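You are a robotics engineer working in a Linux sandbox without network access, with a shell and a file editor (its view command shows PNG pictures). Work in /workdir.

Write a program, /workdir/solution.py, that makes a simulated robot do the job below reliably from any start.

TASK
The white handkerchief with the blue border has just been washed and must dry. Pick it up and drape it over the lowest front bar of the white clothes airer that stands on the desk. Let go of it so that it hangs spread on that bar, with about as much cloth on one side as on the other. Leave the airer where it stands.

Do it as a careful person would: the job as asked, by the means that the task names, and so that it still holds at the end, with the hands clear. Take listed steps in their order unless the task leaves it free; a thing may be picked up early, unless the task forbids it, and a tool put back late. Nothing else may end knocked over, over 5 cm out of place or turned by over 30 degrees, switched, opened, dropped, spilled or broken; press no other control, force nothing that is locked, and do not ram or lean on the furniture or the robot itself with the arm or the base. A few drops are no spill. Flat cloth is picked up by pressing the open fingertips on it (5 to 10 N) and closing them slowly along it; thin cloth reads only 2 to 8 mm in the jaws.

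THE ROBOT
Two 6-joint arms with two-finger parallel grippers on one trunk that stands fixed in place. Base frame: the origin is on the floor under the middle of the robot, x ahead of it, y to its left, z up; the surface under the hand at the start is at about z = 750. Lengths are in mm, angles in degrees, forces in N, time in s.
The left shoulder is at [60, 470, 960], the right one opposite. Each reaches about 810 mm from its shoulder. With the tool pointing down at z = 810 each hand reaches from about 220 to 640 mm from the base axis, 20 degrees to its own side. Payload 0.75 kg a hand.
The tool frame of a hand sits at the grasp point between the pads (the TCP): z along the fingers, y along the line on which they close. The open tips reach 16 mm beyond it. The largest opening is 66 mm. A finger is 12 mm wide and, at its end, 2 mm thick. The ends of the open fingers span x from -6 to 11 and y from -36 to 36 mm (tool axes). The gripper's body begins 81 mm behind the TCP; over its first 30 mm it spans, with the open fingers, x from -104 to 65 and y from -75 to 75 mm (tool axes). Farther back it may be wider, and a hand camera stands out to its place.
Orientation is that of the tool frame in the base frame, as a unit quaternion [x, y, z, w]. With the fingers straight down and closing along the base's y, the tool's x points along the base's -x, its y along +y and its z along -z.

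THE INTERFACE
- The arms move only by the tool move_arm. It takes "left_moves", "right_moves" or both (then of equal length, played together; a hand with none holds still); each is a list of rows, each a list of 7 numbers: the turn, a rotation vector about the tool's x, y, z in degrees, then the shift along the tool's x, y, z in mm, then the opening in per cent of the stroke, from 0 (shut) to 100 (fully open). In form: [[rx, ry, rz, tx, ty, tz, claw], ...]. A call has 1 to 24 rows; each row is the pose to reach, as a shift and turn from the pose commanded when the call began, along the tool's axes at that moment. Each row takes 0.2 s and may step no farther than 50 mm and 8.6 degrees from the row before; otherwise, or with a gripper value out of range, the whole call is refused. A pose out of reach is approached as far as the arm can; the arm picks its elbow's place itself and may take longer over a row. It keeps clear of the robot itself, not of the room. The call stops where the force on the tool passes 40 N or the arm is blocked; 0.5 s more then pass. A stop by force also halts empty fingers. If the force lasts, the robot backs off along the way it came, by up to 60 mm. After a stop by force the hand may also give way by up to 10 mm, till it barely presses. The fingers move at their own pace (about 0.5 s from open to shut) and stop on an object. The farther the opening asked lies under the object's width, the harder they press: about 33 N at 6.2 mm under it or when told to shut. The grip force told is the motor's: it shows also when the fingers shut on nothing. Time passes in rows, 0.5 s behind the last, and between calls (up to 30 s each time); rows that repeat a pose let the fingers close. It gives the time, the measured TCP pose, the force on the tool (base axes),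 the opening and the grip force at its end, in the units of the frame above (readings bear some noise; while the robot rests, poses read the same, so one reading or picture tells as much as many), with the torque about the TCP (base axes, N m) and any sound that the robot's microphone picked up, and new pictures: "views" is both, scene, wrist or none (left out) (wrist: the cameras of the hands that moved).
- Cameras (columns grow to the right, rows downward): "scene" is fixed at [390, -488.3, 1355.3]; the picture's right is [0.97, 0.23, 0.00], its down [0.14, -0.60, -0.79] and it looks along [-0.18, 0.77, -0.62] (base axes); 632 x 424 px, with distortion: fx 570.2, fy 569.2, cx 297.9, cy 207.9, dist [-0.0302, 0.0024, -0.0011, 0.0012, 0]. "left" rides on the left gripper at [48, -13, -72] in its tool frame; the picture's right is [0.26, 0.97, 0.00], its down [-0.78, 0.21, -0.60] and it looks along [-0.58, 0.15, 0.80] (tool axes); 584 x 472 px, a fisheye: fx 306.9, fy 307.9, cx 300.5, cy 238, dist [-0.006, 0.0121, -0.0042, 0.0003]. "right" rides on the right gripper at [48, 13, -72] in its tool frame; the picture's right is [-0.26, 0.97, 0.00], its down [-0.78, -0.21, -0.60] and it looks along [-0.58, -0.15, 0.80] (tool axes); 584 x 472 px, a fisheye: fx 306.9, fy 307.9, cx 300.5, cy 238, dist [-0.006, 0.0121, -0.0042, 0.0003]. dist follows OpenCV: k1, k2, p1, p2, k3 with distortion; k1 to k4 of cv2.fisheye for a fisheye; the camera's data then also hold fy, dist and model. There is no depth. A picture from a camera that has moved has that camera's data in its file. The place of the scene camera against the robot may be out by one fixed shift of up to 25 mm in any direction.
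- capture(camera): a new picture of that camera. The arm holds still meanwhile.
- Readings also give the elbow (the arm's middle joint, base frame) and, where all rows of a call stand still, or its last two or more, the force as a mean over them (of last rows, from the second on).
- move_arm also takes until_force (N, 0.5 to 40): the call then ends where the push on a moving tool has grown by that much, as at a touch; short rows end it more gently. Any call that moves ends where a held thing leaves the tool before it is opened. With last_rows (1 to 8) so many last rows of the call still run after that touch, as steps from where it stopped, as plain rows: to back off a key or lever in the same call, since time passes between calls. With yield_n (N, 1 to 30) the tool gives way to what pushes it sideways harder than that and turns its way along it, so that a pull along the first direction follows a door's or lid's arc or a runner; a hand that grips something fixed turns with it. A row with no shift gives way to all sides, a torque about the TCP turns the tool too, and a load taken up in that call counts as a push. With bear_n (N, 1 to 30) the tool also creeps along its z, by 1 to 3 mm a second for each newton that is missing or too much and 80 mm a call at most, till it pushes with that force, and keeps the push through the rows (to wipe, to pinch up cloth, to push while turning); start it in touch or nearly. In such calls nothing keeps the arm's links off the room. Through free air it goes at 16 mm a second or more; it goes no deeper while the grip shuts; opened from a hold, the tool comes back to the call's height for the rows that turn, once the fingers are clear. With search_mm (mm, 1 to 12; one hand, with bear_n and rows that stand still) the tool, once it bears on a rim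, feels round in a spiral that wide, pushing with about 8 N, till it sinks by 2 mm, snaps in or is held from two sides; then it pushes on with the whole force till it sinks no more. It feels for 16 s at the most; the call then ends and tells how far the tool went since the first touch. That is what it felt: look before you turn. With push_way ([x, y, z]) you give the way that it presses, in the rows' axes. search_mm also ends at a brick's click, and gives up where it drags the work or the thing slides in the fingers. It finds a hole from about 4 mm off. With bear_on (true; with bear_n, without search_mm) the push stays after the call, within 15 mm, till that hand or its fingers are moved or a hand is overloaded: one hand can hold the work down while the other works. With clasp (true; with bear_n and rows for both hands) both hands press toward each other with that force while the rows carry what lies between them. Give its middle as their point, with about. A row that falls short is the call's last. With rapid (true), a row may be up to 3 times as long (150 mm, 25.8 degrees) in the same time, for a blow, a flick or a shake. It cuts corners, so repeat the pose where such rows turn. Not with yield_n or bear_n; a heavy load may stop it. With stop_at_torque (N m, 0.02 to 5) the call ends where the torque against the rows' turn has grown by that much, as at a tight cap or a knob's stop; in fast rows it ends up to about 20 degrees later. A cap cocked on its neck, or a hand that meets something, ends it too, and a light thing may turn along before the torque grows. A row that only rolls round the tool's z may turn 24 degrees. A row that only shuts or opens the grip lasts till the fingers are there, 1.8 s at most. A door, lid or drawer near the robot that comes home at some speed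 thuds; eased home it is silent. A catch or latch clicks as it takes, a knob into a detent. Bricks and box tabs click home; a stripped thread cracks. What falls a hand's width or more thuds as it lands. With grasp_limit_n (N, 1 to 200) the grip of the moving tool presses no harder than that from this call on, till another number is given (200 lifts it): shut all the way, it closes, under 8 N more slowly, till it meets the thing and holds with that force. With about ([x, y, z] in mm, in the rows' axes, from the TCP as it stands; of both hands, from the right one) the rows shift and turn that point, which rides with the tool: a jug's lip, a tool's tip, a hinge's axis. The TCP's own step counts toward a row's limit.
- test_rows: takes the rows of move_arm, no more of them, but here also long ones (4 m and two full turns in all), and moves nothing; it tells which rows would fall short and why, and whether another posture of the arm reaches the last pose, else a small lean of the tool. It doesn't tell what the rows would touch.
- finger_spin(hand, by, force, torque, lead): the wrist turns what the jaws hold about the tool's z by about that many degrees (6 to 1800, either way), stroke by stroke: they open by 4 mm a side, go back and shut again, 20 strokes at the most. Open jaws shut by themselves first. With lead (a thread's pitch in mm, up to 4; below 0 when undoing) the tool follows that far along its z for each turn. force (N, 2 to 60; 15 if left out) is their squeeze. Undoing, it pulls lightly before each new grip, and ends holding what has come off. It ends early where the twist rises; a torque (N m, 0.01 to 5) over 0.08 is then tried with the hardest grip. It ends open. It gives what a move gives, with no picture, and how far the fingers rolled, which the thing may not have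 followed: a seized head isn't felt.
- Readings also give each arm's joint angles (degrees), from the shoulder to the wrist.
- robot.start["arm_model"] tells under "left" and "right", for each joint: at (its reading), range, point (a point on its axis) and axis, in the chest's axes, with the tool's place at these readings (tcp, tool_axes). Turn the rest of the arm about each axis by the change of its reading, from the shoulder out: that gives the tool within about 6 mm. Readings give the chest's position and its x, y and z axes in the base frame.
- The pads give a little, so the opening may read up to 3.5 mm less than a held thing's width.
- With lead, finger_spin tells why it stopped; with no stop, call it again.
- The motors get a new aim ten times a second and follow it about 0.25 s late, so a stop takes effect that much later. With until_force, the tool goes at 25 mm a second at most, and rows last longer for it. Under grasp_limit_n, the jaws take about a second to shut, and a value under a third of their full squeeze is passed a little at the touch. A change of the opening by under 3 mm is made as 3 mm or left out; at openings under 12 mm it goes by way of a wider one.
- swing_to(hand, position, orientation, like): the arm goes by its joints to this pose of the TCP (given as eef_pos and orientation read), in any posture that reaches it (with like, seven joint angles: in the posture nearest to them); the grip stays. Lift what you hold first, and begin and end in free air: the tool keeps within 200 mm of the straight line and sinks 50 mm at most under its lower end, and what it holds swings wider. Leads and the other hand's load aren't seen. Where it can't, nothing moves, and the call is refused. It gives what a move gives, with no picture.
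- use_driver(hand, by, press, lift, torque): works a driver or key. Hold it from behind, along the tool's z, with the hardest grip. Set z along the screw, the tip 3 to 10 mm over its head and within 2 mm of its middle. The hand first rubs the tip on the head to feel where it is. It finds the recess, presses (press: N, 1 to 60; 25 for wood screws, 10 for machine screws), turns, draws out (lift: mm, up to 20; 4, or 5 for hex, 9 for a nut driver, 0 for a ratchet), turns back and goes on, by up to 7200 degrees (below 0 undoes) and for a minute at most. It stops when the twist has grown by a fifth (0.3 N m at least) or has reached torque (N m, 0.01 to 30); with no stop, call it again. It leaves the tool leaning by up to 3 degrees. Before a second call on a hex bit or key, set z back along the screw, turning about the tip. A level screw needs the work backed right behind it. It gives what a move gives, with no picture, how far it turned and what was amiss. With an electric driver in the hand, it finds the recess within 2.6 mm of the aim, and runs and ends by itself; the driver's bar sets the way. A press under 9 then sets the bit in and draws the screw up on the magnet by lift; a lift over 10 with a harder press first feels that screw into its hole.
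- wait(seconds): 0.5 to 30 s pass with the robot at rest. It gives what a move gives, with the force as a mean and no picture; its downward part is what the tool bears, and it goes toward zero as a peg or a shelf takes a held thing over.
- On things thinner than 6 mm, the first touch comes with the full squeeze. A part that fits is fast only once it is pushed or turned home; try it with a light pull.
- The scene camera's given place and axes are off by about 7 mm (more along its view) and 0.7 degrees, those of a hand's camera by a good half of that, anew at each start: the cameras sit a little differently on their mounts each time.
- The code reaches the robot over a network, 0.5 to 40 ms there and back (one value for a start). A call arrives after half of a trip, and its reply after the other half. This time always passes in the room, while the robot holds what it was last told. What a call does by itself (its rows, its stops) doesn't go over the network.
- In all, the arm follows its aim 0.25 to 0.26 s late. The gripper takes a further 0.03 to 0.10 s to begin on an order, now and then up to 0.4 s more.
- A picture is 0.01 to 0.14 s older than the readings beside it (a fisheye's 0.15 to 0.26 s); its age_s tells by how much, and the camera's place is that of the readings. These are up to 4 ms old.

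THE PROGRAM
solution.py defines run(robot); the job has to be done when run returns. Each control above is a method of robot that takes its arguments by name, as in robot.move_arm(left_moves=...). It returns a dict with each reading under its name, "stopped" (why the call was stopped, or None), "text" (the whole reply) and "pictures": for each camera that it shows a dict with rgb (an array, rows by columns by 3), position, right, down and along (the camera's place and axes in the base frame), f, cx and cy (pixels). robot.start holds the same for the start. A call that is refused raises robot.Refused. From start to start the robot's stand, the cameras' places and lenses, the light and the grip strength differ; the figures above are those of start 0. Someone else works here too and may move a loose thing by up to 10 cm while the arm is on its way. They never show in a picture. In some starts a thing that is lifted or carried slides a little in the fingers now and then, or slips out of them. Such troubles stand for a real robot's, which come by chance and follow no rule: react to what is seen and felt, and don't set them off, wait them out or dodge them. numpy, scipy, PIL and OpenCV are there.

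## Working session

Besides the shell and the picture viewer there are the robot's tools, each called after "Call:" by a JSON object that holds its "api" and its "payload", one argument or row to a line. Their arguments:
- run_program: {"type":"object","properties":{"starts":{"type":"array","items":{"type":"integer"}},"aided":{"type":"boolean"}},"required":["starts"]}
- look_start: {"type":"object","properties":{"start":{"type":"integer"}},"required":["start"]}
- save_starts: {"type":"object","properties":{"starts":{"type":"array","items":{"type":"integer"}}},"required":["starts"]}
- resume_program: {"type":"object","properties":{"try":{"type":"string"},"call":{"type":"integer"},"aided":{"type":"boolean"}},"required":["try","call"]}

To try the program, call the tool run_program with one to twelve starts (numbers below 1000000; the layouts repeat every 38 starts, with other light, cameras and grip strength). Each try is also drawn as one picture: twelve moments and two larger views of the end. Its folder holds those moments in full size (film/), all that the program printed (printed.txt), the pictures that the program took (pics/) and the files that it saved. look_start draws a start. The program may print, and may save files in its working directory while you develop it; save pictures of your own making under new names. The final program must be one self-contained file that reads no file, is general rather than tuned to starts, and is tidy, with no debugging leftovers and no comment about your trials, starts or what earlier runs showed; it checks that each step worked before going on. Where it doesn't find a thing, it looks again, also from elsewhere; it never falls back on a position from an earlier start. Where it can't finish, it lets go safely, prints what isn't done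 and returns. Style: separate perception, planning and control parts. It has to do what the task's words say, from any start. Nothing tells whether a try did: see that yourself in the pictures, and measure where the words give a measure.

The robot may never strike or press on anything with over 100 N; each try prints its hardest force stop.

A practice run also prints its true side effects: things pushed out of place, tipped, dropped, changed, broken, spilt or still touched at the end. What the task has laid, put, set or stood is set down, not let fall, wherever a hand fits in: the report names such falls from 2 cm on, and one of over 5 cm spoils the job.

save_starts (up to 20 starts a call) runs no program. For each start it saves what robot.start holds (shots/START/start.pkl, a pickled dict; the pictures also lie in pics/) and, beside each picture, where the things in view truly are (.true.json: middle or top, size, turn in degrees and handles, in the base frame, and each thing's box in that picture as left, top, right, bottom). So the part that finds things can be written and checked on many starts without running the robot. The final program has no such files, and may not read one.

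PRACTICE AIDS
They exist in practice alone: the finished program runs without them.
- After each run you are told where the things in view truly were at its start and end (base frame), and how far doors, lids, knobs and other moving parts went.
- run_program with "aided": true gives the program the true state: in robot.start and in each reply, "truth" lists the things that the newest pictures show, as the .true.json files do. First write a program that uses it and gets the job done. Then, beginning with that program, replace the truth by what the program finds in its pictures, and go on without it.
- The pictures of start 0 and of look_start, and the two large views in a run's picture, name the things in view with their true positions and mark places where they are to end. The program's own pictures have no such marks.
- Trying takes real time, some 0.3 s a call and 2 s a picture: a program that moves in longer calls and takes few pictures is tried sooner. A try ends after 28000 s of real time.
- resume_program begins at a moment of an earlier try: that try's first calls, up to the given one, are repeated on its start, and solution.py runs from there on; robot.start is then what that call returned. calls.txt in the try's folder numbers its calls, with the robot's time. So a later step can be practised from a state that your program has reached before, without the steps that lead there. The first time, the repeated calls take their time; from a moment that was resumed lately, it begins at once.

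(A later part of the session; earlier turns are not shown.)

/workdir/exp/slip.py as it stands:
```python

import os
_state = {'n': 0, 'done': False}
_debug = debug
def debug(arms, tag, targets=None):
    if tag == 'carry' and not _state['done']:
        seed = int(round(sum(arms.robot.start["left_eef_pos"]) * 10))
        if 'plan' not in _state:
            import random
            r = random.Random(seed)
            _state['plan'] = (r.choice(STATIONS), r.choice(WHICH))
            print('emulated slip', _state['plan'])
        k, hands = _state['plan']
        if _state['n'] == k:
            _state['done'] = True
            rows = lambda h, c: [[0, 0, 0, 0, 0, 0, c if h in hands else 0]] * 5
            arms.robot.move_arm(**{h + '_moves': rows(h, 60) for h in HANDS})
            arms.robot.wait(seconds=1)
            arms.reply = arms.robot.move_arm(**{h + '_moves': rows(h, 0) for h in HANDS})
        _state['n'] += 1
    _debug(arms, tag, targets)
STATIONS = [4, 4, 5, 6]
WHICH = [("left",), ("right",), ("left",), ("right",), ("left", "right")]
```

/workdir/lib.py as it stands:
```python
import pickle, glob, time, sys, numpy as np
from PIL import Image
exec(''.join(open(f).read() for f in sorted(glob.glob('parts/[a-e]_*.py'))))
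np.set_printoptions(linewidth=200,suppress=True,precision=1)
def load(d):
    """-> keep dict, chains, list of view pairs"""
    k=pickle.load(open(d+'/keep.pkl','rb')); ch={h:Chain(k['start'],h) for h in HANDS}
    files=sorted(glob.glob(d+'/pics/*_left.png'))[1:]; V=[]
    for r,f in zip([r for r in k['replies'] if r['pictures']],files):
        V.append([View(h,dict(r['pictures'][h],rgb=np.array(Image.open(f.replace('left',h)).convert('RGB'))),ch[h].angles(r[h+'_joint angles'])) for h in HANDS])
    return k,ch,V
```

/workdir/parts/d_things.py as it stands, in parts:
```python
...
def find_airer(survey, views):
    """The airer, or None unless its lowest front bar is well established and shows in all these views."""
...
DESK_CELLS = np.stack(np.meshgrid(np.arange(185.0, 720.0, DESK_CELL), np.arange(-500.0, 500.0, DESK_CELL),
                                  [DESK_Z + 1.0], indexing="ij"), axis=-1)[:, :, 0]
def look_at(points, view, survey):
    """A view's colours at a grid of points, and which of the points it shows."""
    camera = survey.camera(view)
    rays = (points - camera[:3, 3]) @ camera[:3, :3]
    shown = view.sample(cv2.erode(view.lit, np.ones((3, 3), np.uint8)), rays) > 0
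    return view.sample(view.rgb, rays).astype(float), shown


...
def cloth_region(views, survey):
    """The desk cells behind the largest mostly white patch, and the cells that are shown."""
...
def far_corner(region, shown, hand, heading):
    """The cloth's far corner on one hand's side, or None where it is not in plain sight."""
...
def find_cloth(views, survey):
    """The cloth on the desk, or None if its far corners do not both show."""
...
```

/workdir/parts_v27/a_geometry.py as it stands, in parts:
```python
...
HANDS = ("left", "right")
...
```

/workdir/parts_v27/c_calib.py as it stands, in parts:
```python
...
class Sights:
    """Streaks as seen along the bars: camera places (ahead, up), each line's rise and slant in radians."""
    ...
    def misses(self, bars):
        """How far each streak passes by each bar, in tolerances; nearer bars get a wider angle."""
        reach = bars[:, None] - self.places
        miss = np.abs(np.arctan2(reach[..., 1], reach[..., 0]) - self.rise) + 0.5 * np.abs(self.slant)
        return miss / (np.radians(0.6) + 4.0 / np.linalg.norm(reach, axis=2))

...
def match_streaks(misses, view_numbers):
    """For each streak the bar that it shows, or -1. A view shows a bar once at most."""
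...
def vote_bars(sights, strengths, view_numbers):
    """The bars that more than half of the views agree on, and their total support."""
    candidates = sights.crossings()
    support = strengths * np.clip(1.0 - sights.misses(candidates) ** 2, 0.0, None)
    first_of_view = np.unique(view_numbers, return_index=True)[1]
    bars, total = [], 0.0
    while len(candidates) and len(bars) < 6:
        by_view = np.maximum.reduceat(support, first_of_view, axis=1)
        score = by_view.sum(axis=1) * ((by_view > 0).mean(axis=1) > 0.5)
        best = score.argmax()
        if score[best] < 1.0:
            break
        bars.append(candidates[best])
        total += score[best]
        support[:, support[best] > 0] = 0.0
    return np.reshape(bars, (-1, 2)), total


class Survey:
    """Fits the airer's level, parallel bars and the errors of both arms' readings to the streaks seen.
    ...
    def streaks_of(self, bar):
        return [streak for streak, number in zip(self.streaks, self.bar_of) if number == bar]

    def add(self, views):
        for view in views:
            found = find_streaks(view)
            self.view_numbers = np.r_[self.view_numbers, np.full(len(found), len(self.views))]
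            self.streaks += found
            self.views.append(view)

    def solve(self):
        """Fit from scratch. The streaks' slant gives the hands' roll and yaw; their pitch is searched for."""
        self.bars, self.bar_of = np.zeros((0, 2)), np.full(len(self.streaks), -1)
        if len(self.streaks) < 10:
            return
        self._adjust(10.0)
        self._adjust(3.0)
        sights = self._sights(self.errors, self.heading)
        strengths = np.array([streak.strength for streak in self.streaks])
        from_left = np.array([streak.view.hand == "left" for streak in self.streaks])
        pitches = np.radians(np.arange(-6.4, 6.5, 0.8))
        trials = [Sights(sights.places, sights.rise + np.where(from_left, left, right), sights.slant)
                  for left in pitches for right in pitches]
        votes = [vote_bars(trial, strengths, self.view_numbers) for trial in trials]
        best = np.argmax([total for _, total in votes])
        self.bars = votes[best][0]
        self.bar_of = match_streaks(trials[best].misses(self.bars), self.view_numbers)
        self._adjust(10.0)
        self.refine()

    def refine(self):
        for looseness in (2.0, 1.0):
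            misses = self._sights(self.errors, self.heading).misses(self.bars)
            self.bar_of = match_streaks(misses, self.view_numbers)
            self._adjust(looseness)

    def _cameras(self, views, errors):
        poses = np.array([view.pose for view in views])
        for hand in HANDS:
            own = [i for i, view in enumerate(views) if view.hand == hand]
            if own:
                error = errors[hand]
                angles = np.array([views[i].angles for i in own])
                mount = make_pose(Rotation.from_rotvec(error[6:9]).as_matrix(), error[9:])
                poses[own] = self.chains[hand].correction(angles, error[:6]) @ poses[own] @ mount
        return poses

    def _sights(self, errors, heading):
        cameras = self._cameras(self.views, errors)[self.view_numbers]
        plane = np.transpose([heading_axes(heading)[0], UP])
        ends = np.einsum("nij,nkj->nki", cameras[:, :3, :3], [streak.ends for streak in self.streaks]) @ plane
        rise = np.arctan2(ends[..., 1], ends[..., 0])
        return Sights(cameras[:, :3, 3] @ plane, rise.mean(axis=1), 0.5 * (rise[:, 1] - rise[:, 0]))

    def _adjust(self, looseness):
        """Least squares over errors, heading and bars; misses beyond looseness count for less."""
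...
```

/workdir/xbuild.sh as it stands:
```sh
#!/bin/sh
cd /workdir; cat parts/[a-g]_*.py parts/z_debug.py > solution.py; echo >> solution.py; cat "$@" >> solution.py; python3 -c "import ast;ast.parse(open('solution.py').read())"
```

```bash
cd /workdir; cat > t_sv2.py <<'EOF'
from lib import *
for d in sys.argv[1:]:
    k,ch,V=load(d)
    S=Survey(ch)
    for v in V[:5]: S.add(v)
    S.bars, S.bar_of = np.zeros((0, 2)), np.full(len(S.streaks), -1)
    S._adjust(10.0); S._adjust(3.0)
    print(d, {h: np.degrees(S.errors[h][:9]).round(1) for h in HANDS}, np.degrees(S.heading))
    sights = S._sights(S.errors, S.heading)
    strengths = np.array([s.strength for s in S.streaks]); from_left = np.array([s.view.hand == "left" for s in S.streaks])
    pitches = np.radians(np.arange(-6.4, 6.5, 0.8))
    T=np.array([[vote_bars(Sights(sights.places, sights.rise + np.where(from_left, l, r), sights.slant), strengths, S.view_numbers)[1] for r in pitches] for l in pitches])
    print(T.round().astype(int))
    S=Survey(ch)
    for v in V[:5]: S.add(v)
    S.solve()
    print('solved', {h: np.degrees(S.errors[h][:9]).round(1) for h in HANDS}, np.degrees(S.heading))
    print('final', {h: np.degrees(k['errors'][h][:9]).round(1) for h in HANDS})
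EOF
python3 t_sv2.py runs/028_start4 runs/026_start4 runs/027_start100
```

```text
runs/028_start4 {'left': array([ 0.3,  0. ,  0. , -4. ,  1.1, -0.6,  0. ,  0. ,  0. ]), 'right': array([ 0.3,  0.1,  0.1,  1.5,  1.2, -0.3, -0. , -0. , -0. ])} 1.5240968435002
[[17 22 21 17 13 12  8 12 12  9 10  9  4  4  4  4  4]
 [19 15 22 21 17 13  9  7 12 10 13 10  9  3  4  4  4]
 [16 20 15 23 21 17 12 10  7  8  9 13 10  9  3  4  4]
 [15 16 20 15 23 20 17 12  7  5  8  7 13 10  9  3  4]
 [ 9 16 16 20 18 23 20 15 12  7  5 12  9 13 10  8  4]
 [ 7  9 16 16 20 18 23 15 18 12  7  5 12  9  9 12  8]
 [ 7  8  9 16 16 20 19 23 17 17 12  6  7 12  5  9 12]
 [ 7  7  8  9 17 16 22 19 23 21 17 11  6  8  8  5  8]
 [12  9  6  8 12 17 16 23 19 24 21 16 11  6  8 12  5]
 [13 10  7  6  8 12 17 18 23 19 21 20 16 10  6  8  9]
 [13 12  8  6  8  8 12 17 18 20 19 21 20 16  7  7  8]
 [15 13  9  8  7 12 11 12 16 19 20 19 21 20 15  4  7]
 [10 15 12  9  8  9 13 11 13 16 16 20 20 21 19 12  4]
 [ 8  7 11 11  8  9  6 13 12 13 16 16 19 20 21 19 11]
 [12  8  7 11  9  8  8  6 13 12 13 16 18 23 21 21 18]
 [ 9 12  8  9 11 11  8  8  4 11 12 13 16 19 23 20 21]
 [ 9  9 11  7  9 10  8  8  8  5 11 12 12 16 19 23 23]]
solved {'left': array([ 0.7, -0.6, -0.2, -2.7,  0.7, -1.8,  0. ,  0.1,  0.1]), 'right': array([0.1, 0.2, 0.1, 1.3, 2. , 0.3, 0.1, 0.2, 0.1])} 0.7395196341148449
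final {'left': array([ 0.8, -0.6,  0.1, -2.5,  0.9, -1.5, -0. ,  0.1,  0.1]), 'right': array([0.2, 0.4, 0. , 1.5, 2.1, 0.4, 0.1, 0.3, 0.2])}
runs/026_start4 {'left': array([ 0.3,  0.1,  0.1, -3.8,  1. , -0.5,  0. ,  0. ,  0. ]), 'right': array([ 0.3,  0. ,  0. ,  1.5,  1.2, -0.5, -0. , -0. , -0. ])} 1.6347262008349783
[[14 19 17 16 12  9 13  9  9 10  9  4  7  4  4  4  4]
 [19 17 19 17 16 12  7 12 10  6 10  9  8  7  4  4  4]
 [17 19 17 19 15 16 12 11 12 10 10 10  8  7  7  4  4]
 [16 18 19 19 20 15 16 12 10 12  5 10 10  8  8  4  4]
 [12 17 19 19 19 20 15 16 11 10 12  9 10 10  5  7  8]
 [ 8 12 17 19 19 19 20 15 15 11 10 12  9 10 12  5  5]
 [ 8  8 12 16 19 19 19 20 17 15 10 13 12 12  5  9  9]
 [ 7  6  8 12 17 19 22 19 17 18 15 10 10  8  5  7  8]
 [ 7  9  7  8 12 17 19 22 20 17 17 14  7 13 12 13  9]
 [12  9  9  9  8 12 17 19 23 22 20 17 14  7 13 14  9]
 [12 11  7  4 10 11 13 17 20 23 22 20 17 13  7 13  8]
 [11 12  8  7  6  9 12 13 17 19 23 22 20 16 13  7 13]
 [ 8  9  8  8  7  6 10 12 12 17 22 22 23 20 16 12  4]
 [ 5 10  9  8  8  7  6 10 12 12 17 22 22 23 19 16 10]
 [ 7  4  7  8  8  8  7  6 10 12 12 16 19 22 23 19 12]
 [ 9  6  7  7  8  8  8  7  6 11 12 15 18 19 24 20 18]
 [ 9  9  4  7  7  5  8  8  7  5 10 12 15 18 22 23 20]]
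solved {'left': array([ 1.5,  0.2, -0.1, -5.1,  0.5, -0.6, -0.1, -0. , -0. ]), 'right': array([-1.3,  0.2, -0.3,  1.6,  1.8, -0.4,  0.3,  0. ,  0. ])} -0.3721540355070281
final {'left': array([ 1.6,  0.3, -0.3, -4.9,  0.7, -0.6, -0.1,  0. ,  0. ]), 'right': array([-1.2,  0. , -0. ,  1.7,  1.9, -0.1,  0.3,  0.1,  0. ])}
runs/027_start100 {'left': array([-0.3,  0.1,  0.1,  1.9,  2.8, -0.8, -0. ,  0. ,  0. ]), 'right': array([-0.3,  0.1,  0.1, -0.3,  0.5, -0.2,  0. ,  0. , -0. ])} -0.52257131092377
[[18 16 11  6  7  4  7  8  8  7  6  3  7  8  8  7 11]
 [22 18 16 11  6  6  3  7  8  8  7  6  3  3  8  8  8]
 [20 22 19 16 11  6  6  5  7  8  8  7  6  3  3  4  8]
 [20 20 22 19 15 11  6  6  5  7  8  8  7  6  3  3  4]
 [19 20 20 22 19 16 11  6  8  6  7  8  8  7  6  3  3]
 [14 19 21 20 22 19 16 11  6  9  6  7  8  8  7  6  3]
 [ 9 14 19 20 20 22 19 16 11  6  9  6  7  8  8  7  8]
 [ 7  9 14 19 21 20 22 19 16 11  7  9  9  7  8  8  7]
 [ 6  7  8 14 19 21 20 22 19 16 11  7  9  9  7  8  8]
 [ 6  7 11  8 14 16 21 23 22 19 16 11  7  9  8  6  8]
 [ 4  5  7 11 10 16 16 21 23 22 18 16 11 10  7  9  6]
 [ 7  4  7  4  4 11 16 16 20 23 23 18 15 11 10  7  7]
 [11  7  4  7  4  6 11 15 16 20 22 23 18 15 11  8  8]
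 [11 11  7  4  5  4  5 11 13 16 20 22 23 18 15 13  8]
 [ 7 11 10  6  4  5  6  5 10 13 16 17 20 23 18 15 13]
 [ 4  7 10 11  6  4  5  6  8 10 13 16 17 19 23 18 15]
 [ 5  4  6 10 11  7  4  5  6  7  8 12 15 17 19 22 18]]
solved {'left': array([-1.3,  0.4, -0.1,  3.2,  2.4, -1.1,  0. ,  0.1,  0.1]), 'right': array([ 0.6,  0.3, -0.1,  0.8,  0. , -0.5, -0. , -0.2, -0.2])} 0.4281717851139322
final {'left': array([-1.5, -0. ,  0.1,  2.8,  2.4, -1.2,  0.1,  0.1,  0.1]), 'right': array([ 0.5,  0.3, -0.2,  0.4,  0. , -0.6, -0.1, -0.2, -0.2])}
```

```bash
cd /workdir; python3 - <<'EOF'
s = open('parts/c_calib.py').read()
a = s.index('    def solve(self):'); b = s.index('    def refine(self):')
s = s[:a] + '''    def solve(self):
        """Fit from scratch. The streaks' slant gives the hands' roll and yaw; their pitch is searched for."""
        self.bars, self.bar_of = np.zeros((0, 2)), np.full(len(self.streaks), -1)
        if len(self.streaks) < 10:
            return
        self._adjust(10.0)
        self._adjust(3.0)
        sights = self._sights(self.errors, self.heading)
        from_left = np.array([streak.view.hand == "left" for streak in self.streaks])
        pitches = np.radians(np.arange(-6.4, 6.5, 0.8))
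        trials = [replace(sights, rise=sights.rise + np.where(from_left, left, right))
                  for left in pitches for right in pitches]
        trials.sort(key=lambda trial: self._vote(trial)[1], reverse=True)
        rough, fits = (self.errors, self.heading), []
        for trial in trials[:8]:
            self.errors, self.heading = rough
            self._fit_bars(trial)
            fits.append((self.errors, self.heading))
        self.errors, self.heading = max(fits, key=lambda fit: self._vote(self._sights(*fit))[1])
        self._fit_bars(self._sights(self.errors, self.heading))

''' + s[b:]
s = s.replace('''    def _cameras(self, views, errors):''', '''    def _vote(self, sights):
        return vote_bars(sights, np.array([streak.strength for streak in self.streaks]), self.view_numbers)

    def _fit_bars(self, sights):
        self.bars = self._vote(sights)[0]
        self.bar_of = match_streaks(sights.misses(self.bars), self.view_numbers)
        self._adjust(10.0)
        self.refine()

    def _cameras(self, views, errors):''')
s = s.replace("if score[best] < 1.0:", "if score[best] < 1.8:")
open('parts/c_calib.py', 'w').write(s)
EOF
cat > t_bars.py <<'EOF'
from lib import *
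from multiprocessing import Pool
def one(d):
    try: k,ch,V=load(d)
    except Exception as e: return None
    S=Survey(ch)
    for v in V[:5]: S.add(v)
    t=time.process_time(); S.solve(); t=time.process_time()-t
    x0 = 396 if k['airer']['middle'][0] < 420 else 446
    real = np.array([(0,872),(81,1105),(162,1338),(397,872),(316,1105),(235,1338)], float) + (x0,0)
    out=[]
    for b,p in enumerate(S.bars):
        dist=np.linalg.norm(real-p,axis=1)
        out.append((int(dist.argmin()) if dist.min()<35 else -1, round(float(sum(s.strength for s in S.streaks_of(b))),1), len(S.streaks_of(b)), (p-(x0,0)).round().tolist()))
    A=find_airer(S,[])
    first = (A.middle-(x0,0,872))[[0,2]] if A else np.full(2,np.nan)
    for v in V[6:8]:
        S.add(v); S.refine()
    A=find_airer(S,[])
    last = (A.middle-(x0,0,872))[[0,2]] if A else np.full(2,np.nan)
    return d,out,np.r_[first,last,np.degrees(S.heading),t]
if __name__=='__main__':
    ds=sorted(sum([glob.glob('runs/%s_*' % a) for a in sys.argv[1:]], []))
    R=[r for r in Pool(2).map(one,ds) if r]
    import collections
    by=collections.defaultdict(list)
    for d,out,e in R:
        for i,s,n,p in out:
            by[i].append(s)
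            if i<0: print(d,s,n,p)
        if not np.abs(e[:4]).max()<12: print(d,e)
    for i in sorted(by): print(i,len(by[i]),np.percentile(by[i],[0,10,50,100]))
    E=np.array([r[2] for r in R]); print('mean',np.nanmean(E,0),'std',np.nanstd(E,0),'min',np.nanmin(E,0),'max',np.nanmax(E,0))
EOF
time OMP_NUM_THREADS=1 python3 t_bars.py 022 024 025 026 027 028
```

```text
runs/027_start107 [16.3  5.1 12.5  4.4  0.5  3.8]
0 44 [ 9.   9.9 10.3 10.9]
1 44 [7.2 7.4 8.1 9.6]
2 36 [2.5 3.2 3.8 4.7]
3 44 [4.2 4.7 5.2 6.4]
4 44 [4.7 4.8 5.3 6.2]
5 44 [2.3 2.8 3.5 4.6]
mean [ 4.1 -0.8  1.3 -0.7  0.3  4.3] std [3.9 3.6 4.5 3.5 0.5 0.5] min [-6.1 -7.6 -6.9 -8.  -0.7  3.5] max [16.3  5.9 12.5  5.2  1.2  5.8]
real	2m49.340s
user	5m4.679s
sys	0m4.733s
```

```bash
cd /workdir; sed -i 's/^DRAPE_LOOKS = .*/DRAPE_LOOKS = [(270, 970, 40), (270, 1090, 28), (265, 1035, 5)]/' parts/e_plan.py; sed -i 's/^STATIONS = .*/STATIONS = [0, 1, 2, 3, 3]/; s/^WHICH = .*/WHICH = [("left",), ("right",)]/' exp/slip.py; ./xbuild.sh exp/slip.py
```

```text
(no output)
```

Call:
{"api": "run_program", "payload": {
  "starts": [0,1,2,3,4,5,6,7]
}}

```text
start 0: the program ran to its end; ended at 205 s after 78 calls; force stops 0; side effects: none; picture: runs/029_start0/film.png
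truly, at the start (base frame, mm): white handkerchief middle [292.0, 1.0, 750.0], its own corners [[142.0, 143.0, 721.0], [147.0, -157.0, 742.0], [451.0, -142.0, 751.0], [428.0, 168.0, 751.0]], 93% lying open; blue check shirt middle [602.0, 417.0, 767.0], its own corners (two of the hem, then the upper outer ends) [[647.0, 238.0, 761.0], [792.0, 469.0, 753.0], [679.0, 543.0, 754.0], [498.0, 288.0, 751.0]], the middle of its top edge [708.0, 352.0, 751.0], 32% lying open; spray bottle trigger middle [667.0, -401.0, 975.0], turned to -0.0 degrees (shut 0.0, open 20.0)
truly, at the end (base frame, mm): white handkerchief middle [376.0, -9.0, 767.0], its own corners [[267.0, 129.0, 755.0], [290.0, -177.0, 752.0], [456.0, -99.0, 886.0], [428.0, 166.0, 753.0]], 57% lying open
truly, parts that move: spray bottle trigger turns from 0 (shut) to 20 (open) degrees: -0 at the start, -0 to -0 on the way, -0 at the end; lint roller drum turns from 0 (shut) to 360 (open) degrees: -0 at the start, -0 to -0 on the way, -0 at the end
emulated slip (3, ('right',))
Starting over: the right hand does not hold the handkerchief
Starting over: the handkerchief is not where it was seen
Starting over: the handkerchief is not where it was seen
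Starting over: the handkerchief is not where it was seen
Starting over: the handkerchief is not where it was seen
Starting over: the handkerchief is not where it was seen
Not done: the handkerchief does not hang on the bar

start 1: the program ran to its end; ended at 149 s after 66 calls; force stops 0; side effects: none; picture: runs/029_start1/film.png
truly, at the start (base frame, mm): white handkerchief middle [242.0, -49.0, 750.0], its own corners [[92.0, 93.0, 721.0], [97.0, -207.0, 742.0], [401.0, -192.0, 751.0], [378.0, 118.0, 751.0]], 93% lying open; blue check shirt middle [551.0, 367.0, 767.0], its own corners (two of the hem, then the upper outer ends) [[597.0, 188.0, 761.0], [742.0, 419.0, 753.0], [629.0, 493.0, 754.0], [448.0, 239.0, 751.0]], the middle of its top edge [658.0, 302.0, 751.0], 32% lying open
truly, at the end (base frame, mm): white handkerchief middle [431.0, 12.0, 787.0], its own corners [[405.0, 191.0, 754.0], [373.0, -11.0, 796.0], [473.0, -168.0, 751.0], [527.0, 81.0, 766.0]], 37% lying open
truly, parts that move: lint roller drum turns from 0 (shut) to 360 (open) degrees: -0 at the start, -0 to -0 on the way, -0 at the end; spray bottle trigger turns from 0 (shut) to 20 (open) degrees: -0 at the start, -0 to -0 on the way, -0 at the end; blue peg arm turns from 0 (shut) to 22 (open) degrees: -0 at the start, -0 to -0 on the way, -0 at the end; red peg arm turns from 0 (shut) to 22 (open) degrees: -0 at the start, -0 to -0 on the way, -0 at the end; green peg arm turns from 0 (shut) to 22 (open) degrees: -0 at the start, -0 to -0 on the way, -0 at the end
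emulated slip (3, ('left',))
Starting over: the left hand does not hold the handkerchief
Not done: the handkerchief hangs unevenly: 66% of its width lies on the bar, 32% of its length on the near side

start 2: the program ran to its end; ended at 252 s after 97 calls; force stops 0; side effects: none; picture: runs/029_start2/film.png
truly, at the start (base frame, mm): white handkerchief middle [292.0, -49.0, 750.0], its own corners [[142.0, 93.0, 721.0], [147.0, -207.0, 742.0], [451.0, -192.0, 751.0], [428.0, 118.0, 751.0]], 93% lying open; spray bottle trigger middle [667.0, -451.0, 975.0], turned to -0.0 degrees (shut 0.0, open 20.0); blue check shirt middle [602.0, 367.0, 767.0], its own corners (two of the hem, then the upper outer ends) [[647.0, 188.0, 761.0], [792.0, 419.0, 753.0], [679.0, 493.0, 754.0], [498.0, 238.0, 751.0]], the middle of its top edge [708.0, 302.0, 751.0], 32% lying open; clothes airer middle [645.0, -120.0, 1399.0], turned -90.0 degrees
truly, at the end (base frame, mm): white handkerchief middle [356.0, -48.0, 759.0], its own corners [[220.0, 95.0, 755.0], [241.0, -207.0, 752.0], [427.0, -151.0, 751.0], [458.0, 34.0, 755.0]], 60% lying open
truly, parts that move: spray bottle trigger turns from 0 (shut) to 20 (open) degrees: -0 at the start, -0 to -0 on the way, -0 at the end; lint roller drum turns from 0 (shut) to 360 (open) degrees: -0 at the start, -0 to -0 on the way, -0 at the end
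emulated slip (2, ('right',))
Starting over: the right hand does not hold the handkerchief
Starting over: the handkerchief first had to be drawn out from the airer
Starting over: the handkerchief is not where it was seen
Starting over: the handkerchief is not where it was seen
Starting over: the handkerchief is not where it was seen
Starting over: the handkerchief is not where it was seen
Not done: the handkerchief does not hang on the bar

start 3: the program ran to its end; ended at 267 s after 105 calls; force stops 4, the hardest at 40 N; side effects: none; picture: runs/029_start3/film.png
truly, at the start (base frame, mm): white handkerchief middle [292.0, 1.0, 750.0], its own corners [[142.0, 143.0, 721.0], [147.0, -157.0, 742.0], [451.0, -142.0, 751.0], [428.0, 168.0, 751.0]], 93% lying open; spray bottle trigger middle [667.0, -401.0, 975.0], turned to -0.0 degrees (shut 0.0, open 20.0)
truly, at the end (base frame, mm): white handkerchief middle [349.0, -41.0, 754.0], its own corners [[220.0, 100.0, 755.0], [220.0, -196.0, 752.0], [459.0, -164.0, 751.0], [455.0, 135.0, 756.0]], 72% lying open
truly, parts that move: spray bottle trigger turns from 0 (shut) to 20 (open) degrees: -0 at the start, -0 to -0 on the way, -0 at the end; lint roller drum turns from 0 (shut) to 360 (open) degrees: -0 at the start, -0 to -0 on the way, -0 at the end; iron heat dial turns from 0 (shut) to 270 (open) degrees: 0 at the start, 0 to 0 on the way, 0 at the end; blue peg arm turns from 0 (shut) to 22 (open) degrees: -0 at the start, -0 to -0 on the way, -0 at the end; red peg arm turns from 0 (shut) to 22 (open) degrees: -0 at the start, -0 to -0 on the way, -0 at the end
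emulated slip (3, ('right',))
Starting over: the right hand does not hold the handkerchief
Starting over: a move was stopped in row 10 (right hand): the force on the tool passed its limit at 40 N (the readings are from after the stop); the commanded pose is now the measured one
Starting over: a move was stopped in row 10 (right hand): the force on the tool passed its limit at 40 N (the readings are from after the stop); the commanded pose is now the measured one
Starting over: a move was stopped in row 10 (right hand): the force on the tool passed its limit at 40 N (the readings are from after the stop); the commanded pose is now the measured one
Starting over: a move was stopped in row 10 (right hand): the force on the tool passed its limit at 40 N (the readings are from after the stop); the commanded pose is now the measured one
Starting over: the handkerchief first had to be drawn out from the airer
Not done: the handkerchief does not hang on the bar

start 4: the program ran to its end; ended at 393 s after 158 calls; force stops 0; side effects: none; picture: runs/029_start4/film.png
truly, at the start (base frame, mm): white handkerchief middle [242.0, -49.0, 750.0], its own corners [[92.0, 93.0, 721.0], [97.0, -207.0, 742.0], [401.0, -192.0, 751.0], [378.0, 118.0, 751.0]], 93% lying open; spray bottle trigger middle [617.0, -451.0, 975.0], turned to -0.0 degrees (shut 0.0, open 20.0); clothes airer middle [595.0, -120.0, 1399.0], turned -90.0 degrees; blue check shirt middle [552.0, 367.0, 767.0], its own corners (two of the hem, then the upper outer ends) [[597.0, 188.0, 761.0], [742.0, 419.0, 753.0], [629.0, 493.0, 754.0], [448.0, 238.0, 751.0]], the middle of its top edge [658.0, 302.0, 751.0], 32% lying open; spray bottle middle [630.0, -485.0, 885.0], turned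 -70.0 degrees
truly, at the end (base frame, mm): white handkerchief middle [384.0, -9.0, 804.0], its own corners [[309.0, 152.0, 754.0], [307.0, -152.0, 752.0], [398.0, -149.0, 751.0], [405.0, 121.0, 751.0]], 33% lying open
truly, parts that move: spray bottle trigger turns from 0 (shut) to 20 (open) degrees: -0 at the start, -0 to -0 on the way, -0 at the end; lint roller drum turns from 0 (shut) to 360 (open) degrees: -0 at the start, -0 to -0 on the way, -0 at the end; blue peg arm turns from 0 (shut) to 22 (open) degrees: -0 at the start, -0 to -0 on the way, -0 at the end; red peg arm turns from 0 (shut) to 22 (open) degrees: -0 at the start, -0 to -0 on the way, -0 at the end; green peg arm turns from 0 (shut) to 22 (open) degrees: -0 at the start, -0 to -0 on the way, -0 at the end
emulated slip (3, ('left',))
Starting over: the left hand does not hold the handkerchief
Starting over: the handkerchief first had to be drawn out from the airer
Starting over: the handkerchief first had to be drawn out from the airer
Starting over: the right hand does not hold the handkerchief
Starting over: the handkerchief first had to be drawn out from the airer
Done, the handkerchief hangs: 107% of its width lies on the bar, 55% of its length on the near side.

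start 5: the program ran to its end; ended at 147 s after 63 calls; force stops 0; side effects: none; picture: runs/029_start5/film.png
truly, at the start (base frame, mm): white handkerchief middle [292.0, -49.0, 750.0], its own corners [[142.0, 93.0, 721.0], [147.0, -207.0, 742.0], [451.0, -192.0, 751.0], [428.0, 118.0, 751.0]], 93% lying open; spray bottle trigger middle [667.0, -451.0, 975.0], turned to -0.0 degrees (shut 0.0, open 20.0)
truly, at the end (base frame, mm): white handkerchief middle [443.0, -15.0, 805.0], its own corners [[372.0, 141.0, 753.0], [372.0, -161.0, 752.0], [482.0, -168.0, 751.0], [492.0, 141.0, 759.0]], 39% lying open
truly, parts that move: spray bottle trigger turns from 0 (shut) to 20 (open) degrees: -0 at the start, -0 to -0 on the way, -0 at the end; lint roller drum turns from 0 (shut) to 360 (open) degrees: -0 at the start, -0 to -0 on the way, -0 at the end; blue peg arm turns from 0 (shut) to 22 (open) degrees: -0 at the start, -0 to -0 on the way, -0 at the end; red peg arm turns from 0 (shut) to 22 (open) degrees: -0 at the start, -0 to -0 on the way, -0 at the end; green peg arm turns from 0 (shut) to 22 (open) degrees: -0 at the start, -0 to -0 on the way, -0 at the end
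emulated slip (0, ('right',))
Starting over: the right hand does not hold the handkerchief
Done, the handkerchief hangs: 104% of its width lies on the bar, 49% of its length on the near side.

start 6: the program ran to its end; ended at 148 s after 63 calls; force stops 0; side effects: none; picture: runs/029_start6/film.png
truly, at the start (base frame, mm): white handkerchief middle [292.0, 1.0, 750.0], its own corners [[142.0, 143.0, 721.0], [147.0, -157.0, 742.0], [451.0, -142.0, 751.0], [428.0, 168.0, 751.0]], 93% lying open; blue check shirt middle [602.0, 417.0, 767.0], its own corners (two of the hem, then the upper outer ends) [[647.0, 238.0, 761.0], [792.0, 469.0, 753.0], [679.0, 543.0, 754.0], [498.0, 288.0, 751.0]], the middle of its top edge [708.0, 352.0, 751.0], 32% lying open
truly, at the end (base frame, mm): white handkerchief middle [441.0, -7.0, 806.0], its own corners [[367.0, 149.0, 753.0], [374.0, -153.0, 753.0], [494.0, -145.0, 751.0], [489.0, 140.0, 755.0]], 36% lying open
truly, parts that move: spray bottle trigger turns from 0 (shut) to 20 (open) degrees: -0 at the start, -0 to -0 on the way, -0 at the end; lint roller drum turns from 0 (shut) to 360 (open) degrees: -0 at the start, -0 to -0 on the way, -0 at the end; blue peg arm turns from 0 (shut) to 22 (open) degrees: -0 at the start, -0 to -0 on the way, -0 at the end; red peg arm turns from 0 (shut) to 22 (open) degrees: -0 at the start, -0 to -0 on the way, -0 at the end; green peg arm turns from 0 (shut) to 22 (open) degrees: -0 at the start, -0 to -0 on the way, -0 at the end
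emulated slip (1, ('left',))
Starting over: the left hand does not hold the handkerchief
Done, the handkerchief hangs: 97% of its width lies on the bar, 51% of its length on the near side.

start 7: the program ran to its end; ended at 268 s after 109 calls; force stops 0; side effects: none; picture: runs/029_start7/film.png
truly, at the start (base frame, mm): white handkerchief middle [242.0, -49.0, 750.0], its own corners [[92.0, 93.0, 721.0], [97.0, -207.0, 742.0], [401.0, -192.0, 751.0], [378.0, 118.0, 751.0]], 93% lying open; blue check shirt middle [552.0, 367.0, 767.0], its own corners (two of the hem, then the upper outer ends) [[597.0, 188.0, 761.0], [742.0, 419.0, 753.0], [629.0, 493.0, 754.0], [448.0, 238.0, 751.0]], the middle of its top edge [658.0, 302.0, 751.0], 32% lying open; clothes airer middle [595.0, -120.0, 1399.0], turned -90.0 degrees; spray bottle middle [630.0, -485.0, 885.0], turned -70.0 degrees
truly, at the end (base frame, mm): white handkerchief middle [269.0, -55.0, 755.0], its own corners [[142.0, 125.0, 755.0], [106.0, -178.0, 752.0], [381.0, -210.0, 751.0], [427.0, 48.0, 753.0]], 85% lying open
truly, parts that move: lint roller drum turns from 0 (shut) to 360 (open) degrees: -0 at the start, -0 to -0 on the way, -0 at the end; spray bottle trigger turns from 0 (shut) to 20 (open) degrees: -0 at the start, -0 to -0 on the way, -0 at the end
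emulated slip (1, ('right',))
Starting over: the right hand does not hold the handkerchief
Starting over: the handkerchief first had to be drawn out from the airer
Starting over: the right hand does not hold the handkerchief
Starting over: the handkerchief is not where it was seen
Starting over: the handkerchief is not where it was seen
Starting over: the handkerchief is not where it was seen
Not done: the handkerchief does not hang on the bar
```

```bash
cd /workdir; cut -c1-200 runs/029_start3/log.txt | grep -v "^carry" | sed -n 1,60p; echo; cut -c1-200 runs/029_start7/log.txt | grep  "airer\|SETB\|shut"; cat trace.py
```

```text
survey [20  8  9 10  8  7  8] 0.3
airer [443. -62. 877.] 0.3 285.0 cloth {'left': array([431. , 165.3, 751. ]), 'right': array([ 458.3, -134. ,  751. ])} 304 301 [(37.0, 28.0), (37.0, 28.0)]
hover l 26.1 tip [406.7 118.7 768.9] lean -0.0 [-0.  -0.1 -0.3 -0.4 -0.3  3.9] F [-6.9, 8.6, 6.7] w 66.0
hover r 26.1 tip [426.4 -92.2 771.2] lean 0.1 [ 0.1 -0.3 -0.3 -0.1  0.5  6.2] F [-7.0, -9.4, 6.5] w 66.0
press l 29.0 tip [411.4 114.9 754.2] lean -0.4  F [-6.0, 9.9, 13.8] w 66.0
press r 29.0 tip [430.5 -89.8 754.7] lean 0.1  F [-8.1, -9.8, 14.4] w 66.0
levels {'left': -0.33, 'right': -0.3}
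   off level [0.79, -1.32]
   off level [-0.09, -0.02]
shut l 37.5 tip [412.6  99.3 754.3] lean -0.6  F [0.1, -2.1, 9.2] w 2.1
shut r 37.5 tip [428.5 -73.4 754.5] lean -0.4  F [-4.7, -7.8, 9.7] w 2.0
hover l 55.6 tip [412.9  98.5 772.7] lean -0.2 [-0.2 -0.2 -0.1  0.2 -0.7  4.4] F [-7.8, 9.7, 5.3] w 2.0
hover r 55.6 tip [428.6 -72.4 774. ] lean -0.0 [-0.  -0.  -0.2  0.1  1.1  5.5] F [-7.3, -10.8, 6.3] w 0.0
press l 58.5 tip [414.9  97.6 754.2] lean -0.5  F [-5.6, 6.5, 10.5] w 2.0
press r 58.5 tip [432.4 -70.2 756.9] lean 0.7  F [-5.1, -5.4, 11.3] w 0.0
press l 59.6 tip [415.6  96.8 754.2] lean -0.8  F [-7.7, 9.7, 13.7] w 2.0
press r 59.6 tip [433.1 -70.6 754.6] lean 0.7  F [-5.7, -6.2, 12.5] w 0.0
SETBACK the right hand does not hold the handkerchief
survey [18  8  9 10  8  7  7] 0.3
airer [446. -63. 876.] 0.2 285.0 cloth {'left': array([419., 172., 751.]), 'right': array([561., -88., 751.])} 316 296 [(37.0, 28.0), (37.0, np.float64(105.73264347929054))]
STOP stopped in row 10 (right hand): the force on the tool passed its limit at 40 N (the readings are from after the stop); the commanded pose is now the measured one [66.0, 66.0]
SETBACK a move was stopped in row 10 (right hand): the force on the tool passed its limit at 40 N (the readings are from after the stop); the commanded pose is now the measured one
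survey [18  8  9 10  8  7  8] 0.3
airer [447. -63. 875.] 0.3 285.0 cloth {'left': array([415., 172., 751.]), 'right': array([557., -88., 751.])} 316 296 [(37.0, 28.0), (37.0, np.float64(99.87969581522785))]
STOP stopped in row 10 (right hand): the force on the tool passed its limit at 40 N (the readings are from after the stop); the commanded pose is now the measured one [66.0, 66.0]
SETBACK a move was stopped in row 10 (right hand): the force on the tool passed its limit at 40 N (the readings are from after the stop); the commanded pose is now the measured one
survey [18  8  9 10  8  7  8] 0.3
airer [451. -63. 875.] 0.2 285.0 cloth {'left': array([417., 170., 751.]), 'right': array([559., -88., 751.])} 316 294 [(37.0, 28.0), (37.0, np.float64(98.0810357540339))]
STOP stopped in row 10 (right hand): the force on the tool passed its limit at 40 N (the readings are from after the stop); the commanded pose is now the measured one [66.0, 66.0]
SETBACK a move was stopped in row 10 (right hand): the force on the tool passed its limit at 40 N (the readings are from after the stop); the commanded pose is now the measured one
survey [18  8  9 10  8  7  8] 0.2
airer [454. -63. 874.] 0.2 285.0 cloth {'left': array([415., 172., 751.]), 'right': array([557., -90., 751.])} 316 298 [(37.0, 28.0), (37.0, np.float64(93.30241037735783))]
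STOP stopped in row 10 (right hand): the force on the tool passed its limit at 40 N (the readings are from after the stop); the commanded pose is now the measured one [66.0, 66.0]
SETBACK a move was stopped in row 10 (right hand): the force on the tool passed its limit at 40 N (the readings are from after the stop); the commanded pose is now the measured one
survey [21  8  9 10  9  7  8] 0.3
airer [457. -63. 874.] 0.3 285.0 cloth {'left': array([415., 172., 751.]), 'right': array([554.3, -92. , 751. ])} 316 299 [(37.0, 28.0), (37.0, np.float64(88.48011694480525))]
hover l 230.0 tip [411.2 116.  778.7] lean -0.9 [-0.8 -0.4 -0.1  0.3 -3.7 13.7] F [-1.2, 0.5, 4.9] w 66.0
hover r 230.0 tip [454.  -94.9 771.2] lean 0.2 [ 0.4 -0.3 -0.4 -1.7 -0.7  6.1] F [-4.2, -4.5, 6.7] w 66.0
press l 233.5 tip [413.  118.1 751.2] lean -0.2  F [-7.8, 11.6, 13.4] w 66.0
press r 233.5 tip [458.  -92.3 751.7] lean -0.2  F [-6.4, -6.5, 11.8] w 66.0
press l 234.7 tip [413.2 118.  751.2] lean -0.2  F [-7.9, 11.4, 13.5] w 66.0
press r 234.7 tip [459.8 -90.9 751.7] lean -0.2  F [-8.2, -8.4, 14.4] w 66.0
levels {'left': -0.62, 'right': -0.23}
   off level [0.16, -0.51]
   off level [0.16, -0.13]
shut l 243.1 tip [419.8 108.9 751.5] lean -0.4  F [-5.9, 10.7, 13.3] w 2.0
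shut r 243.1 tip [456.8 -78.6 751.6] lean -0.3  F [-1.9, -2.3, 8.1] w 2.0
hover l 249.2 tip [441.   66.5 782.5] lean -1.8 [ -1.8  -0.7  -1.4  -9.6 -18.9  17. ] F [-4.2, -8.9, 3.8] w 2.0
hover r 249.2 tip [ 350.5 -127.6  776.6] lean 1.4 [ 1.4 -0.8  0.6  0.9  7.9 11. ] F [0.6, 1.4, 5.9] w 1.8
press l 253.5 tip [443.3  72.7 751.4] lean -1.2  F [-15.8, -6.0, 9.2] w 2.0
press r 253.5 tip [ 349.1 -127.7  752.1] lean 0.9  F [0.7, 7.6, 7.9] w 2.0
press l 254.8 tip [446.2  72.8 751.7] lean -1.2  F [-13.1, -5.5, 12.2] w 2.0
press r 254.8 tip [ 351.8 -124.3  752.1] lean 1.4  F [-2.5, 0.6, 18.3] w 2.0
SETBACK the handkerchief first had to be drawn out from the airer

airer [402. -80. 874.] -0.1 260.0 cloth {'left': array([384.3, 117.3, 751. ]), 'right': array([ 410.3, -187.3,  751. ])} 308 306 [(37.0, 28.0), (37.0, 28.0)]
shut l 41.6 tip [366.5  54.8 752. ] lean -0.1  F [-3.4, 12.4, 10.2] w 1.8
shut r 41.6 tip [ 382.9 -131.2  750.6] lean 0.6  F [-1.7, -1.2, 9.9] w 7.2
SETBACK the right hand does not hold the handkerchief
airer [404. -80. 876.] -0.0 260.0 cloth {'left': array([397.7, 138. , 751. ]), 'right': array([458.3, -47.3, 751. ])} 308 195 [(37.0, np.float64(55.89545212194662))]
shut l 108.7 tip [ 263.5  130.8 1037.5] lean -0.3  F [-1.0, -0.1, 2.0] w 0.0
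shut r 108.7 tip [398.7 -26.1 753.1] lean -0.6  F [-2.7, -8.3, 9.7] w 1.9
SETBACK the handkerchief first had to be drawn out from the airer
airer [ 401. -116.  876.] -0.2 295.0 cloth {'left': array([448.3,  61.3, 751. ]), 'right': array([ 404.3, -211.3,  751. ])} 308 276 [(37.0, np.float64(49.503086564378854)), (37.0, 28.0)]
shut l 173.0 tip [396.8  15.2 754.1] lean -0.7  F [-2.6, 2.5, 9.0] w 1.9
shut r 173.0 tip [ 387.4 -151.5  751.7] lean -0.0  F [-2.0, 1.3, 10.1] w 0.0
SETBACK the right hand does not hold the handkerchief
SETBACK the handkerchief is not where it was seen
SETBACK the handkerchief is not where it was seen
SETBACK the handkerchief is not where it was seen
import sys, pickle, numpy as np
np.set_printoptions(linewidth=200,suppress=True,precision=0)
k=pickle.load(open(sys.argv[1]+'/keep.pkl','rb')); R=k['replies']
b,a=int(sys.argv[2]),int(sys.argv[3])
for i,r in enumerate(R):
    if r['stopped']:
        for j in range(i-b,min(i+a+1,len(R))):
            q=R[j]; print('*' if j==i else ' ',j+1,q['time'],*[(np.array(q[h+'_eef_pos']),np.array(q[h+'_force']),q[h+'_grip_width'],q[h+'_grip_force']) for h in ('left','right')])
        print()
```

View /workdir/runs/029_start7/film.png

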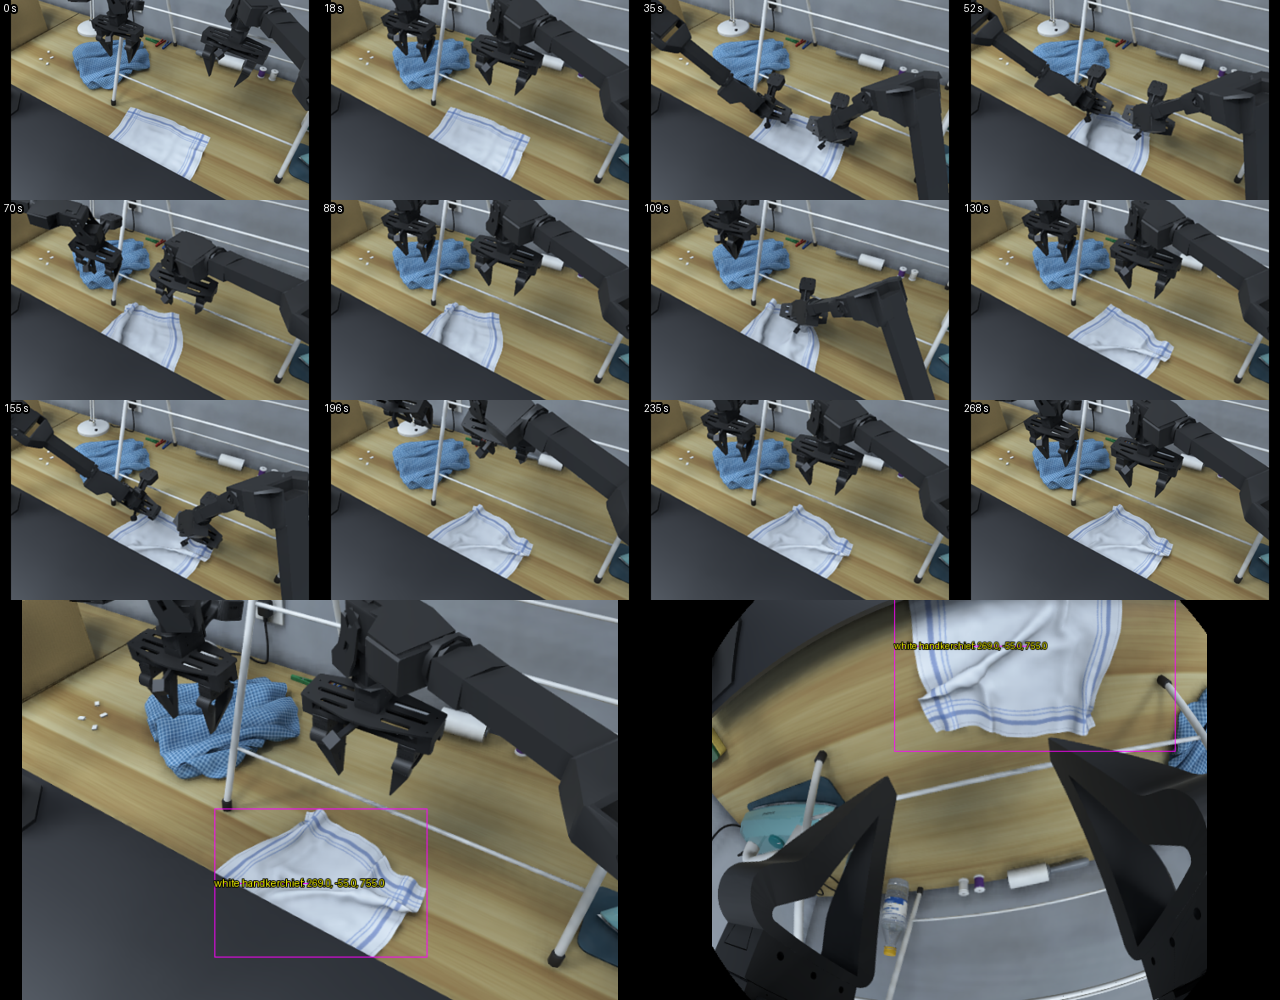

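```bash
cd /workdir; cat > t_close.py <<'EOF'
from lib import *
tiles=[]
for d in sys.argv[1:]:
    k,ch,V=load(d)
    S=Survey(ch); S.errors=k['errors']; S.heading=k['heading']
    for n in (3,2):
        c=find_cloth(V[-n],S)
        print(d, n, c and c.corners)
    c=find_cloth(V[-3],S) or find_cloth(V[-2],S)
    row=[]
    for pair in V[-2:]:
      for v in pair:
        reg,sh=cloth_region([v],S)
        print('  ',v.hand, far_corner(reg,sh,v.hand,c.heading), far_corner(reg,np.ones_like(sh),v.hand,c.heading))
        col,_=look_at(DESK_CELLS,v,S); col=col.copy()
        col[reg,1]*=0.75; col[~sh]*=0.4
        row.append(col[:200,100:400][::-1,::-1].astype(np.uint8))
    tiles.append(np.hstack(row))
Image.fromarray(np.vstack(tiles)).save('tmp/close.png')
EOF
python3 t_close.py runs/029_start7 runs/029_start2 runs/029_start0
```

```text
runs/029_start7 3 {'left': array([436.3,  48. , 751. ]), 'right': array([ 385. , -205.3,  751. ])}
runs/029_start7 2 {'left': array([437. ,  47.3, 751. ]), 'right': array([ 386.3, -205.3,  751. ])}
   left [428.3  40.  751. ] [428.3  40.  751. ]
   right [ 384.3 -206.7  751. ] [ 384.3 -206.7  751. ]
   left [466.3  23.3 751. ] [466.3  23.3 751. ]
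   right [ 388.3 -208.7  751. ] [ 388.3 -208.7  751. ]
runs/029_start2 3 None
runs/029_start2 2 {'left': array([467.,  20., 751.]), 'right': array([ 440.3, -163.3,  751. ])}
   left [490.3   2.  751. ] [490.3   2.  751. ]
   right [ 444.3 -163.3  751. ] [ 444.3 -163.3  751. ]
   left [492.3   4.  751. ] [492.3   4.  751. ]
   right [ 445.  -163.3  751. ] [ 445.  -163.3  751. ]
runs/029_start0 3 {'left': array([420.3, 169.3, 751. ]), 'right': array([ 560.3, -113.3,  751. ])}
runs/029_start0 2 {'left': array([420.3, 169.3, 751. ]), 'right': array([ 558.3, -113.3,  751. ])}
   left [421.  169.3 751. ] [421.  169.3 751. ]
   right [569. -88. 751.] [569. -88. 751.]
   left [421.  165.3 751. ] [421.  165.3 751. ]
   right [718.3  18.  751. ] [718.3  18.  751. ]
```

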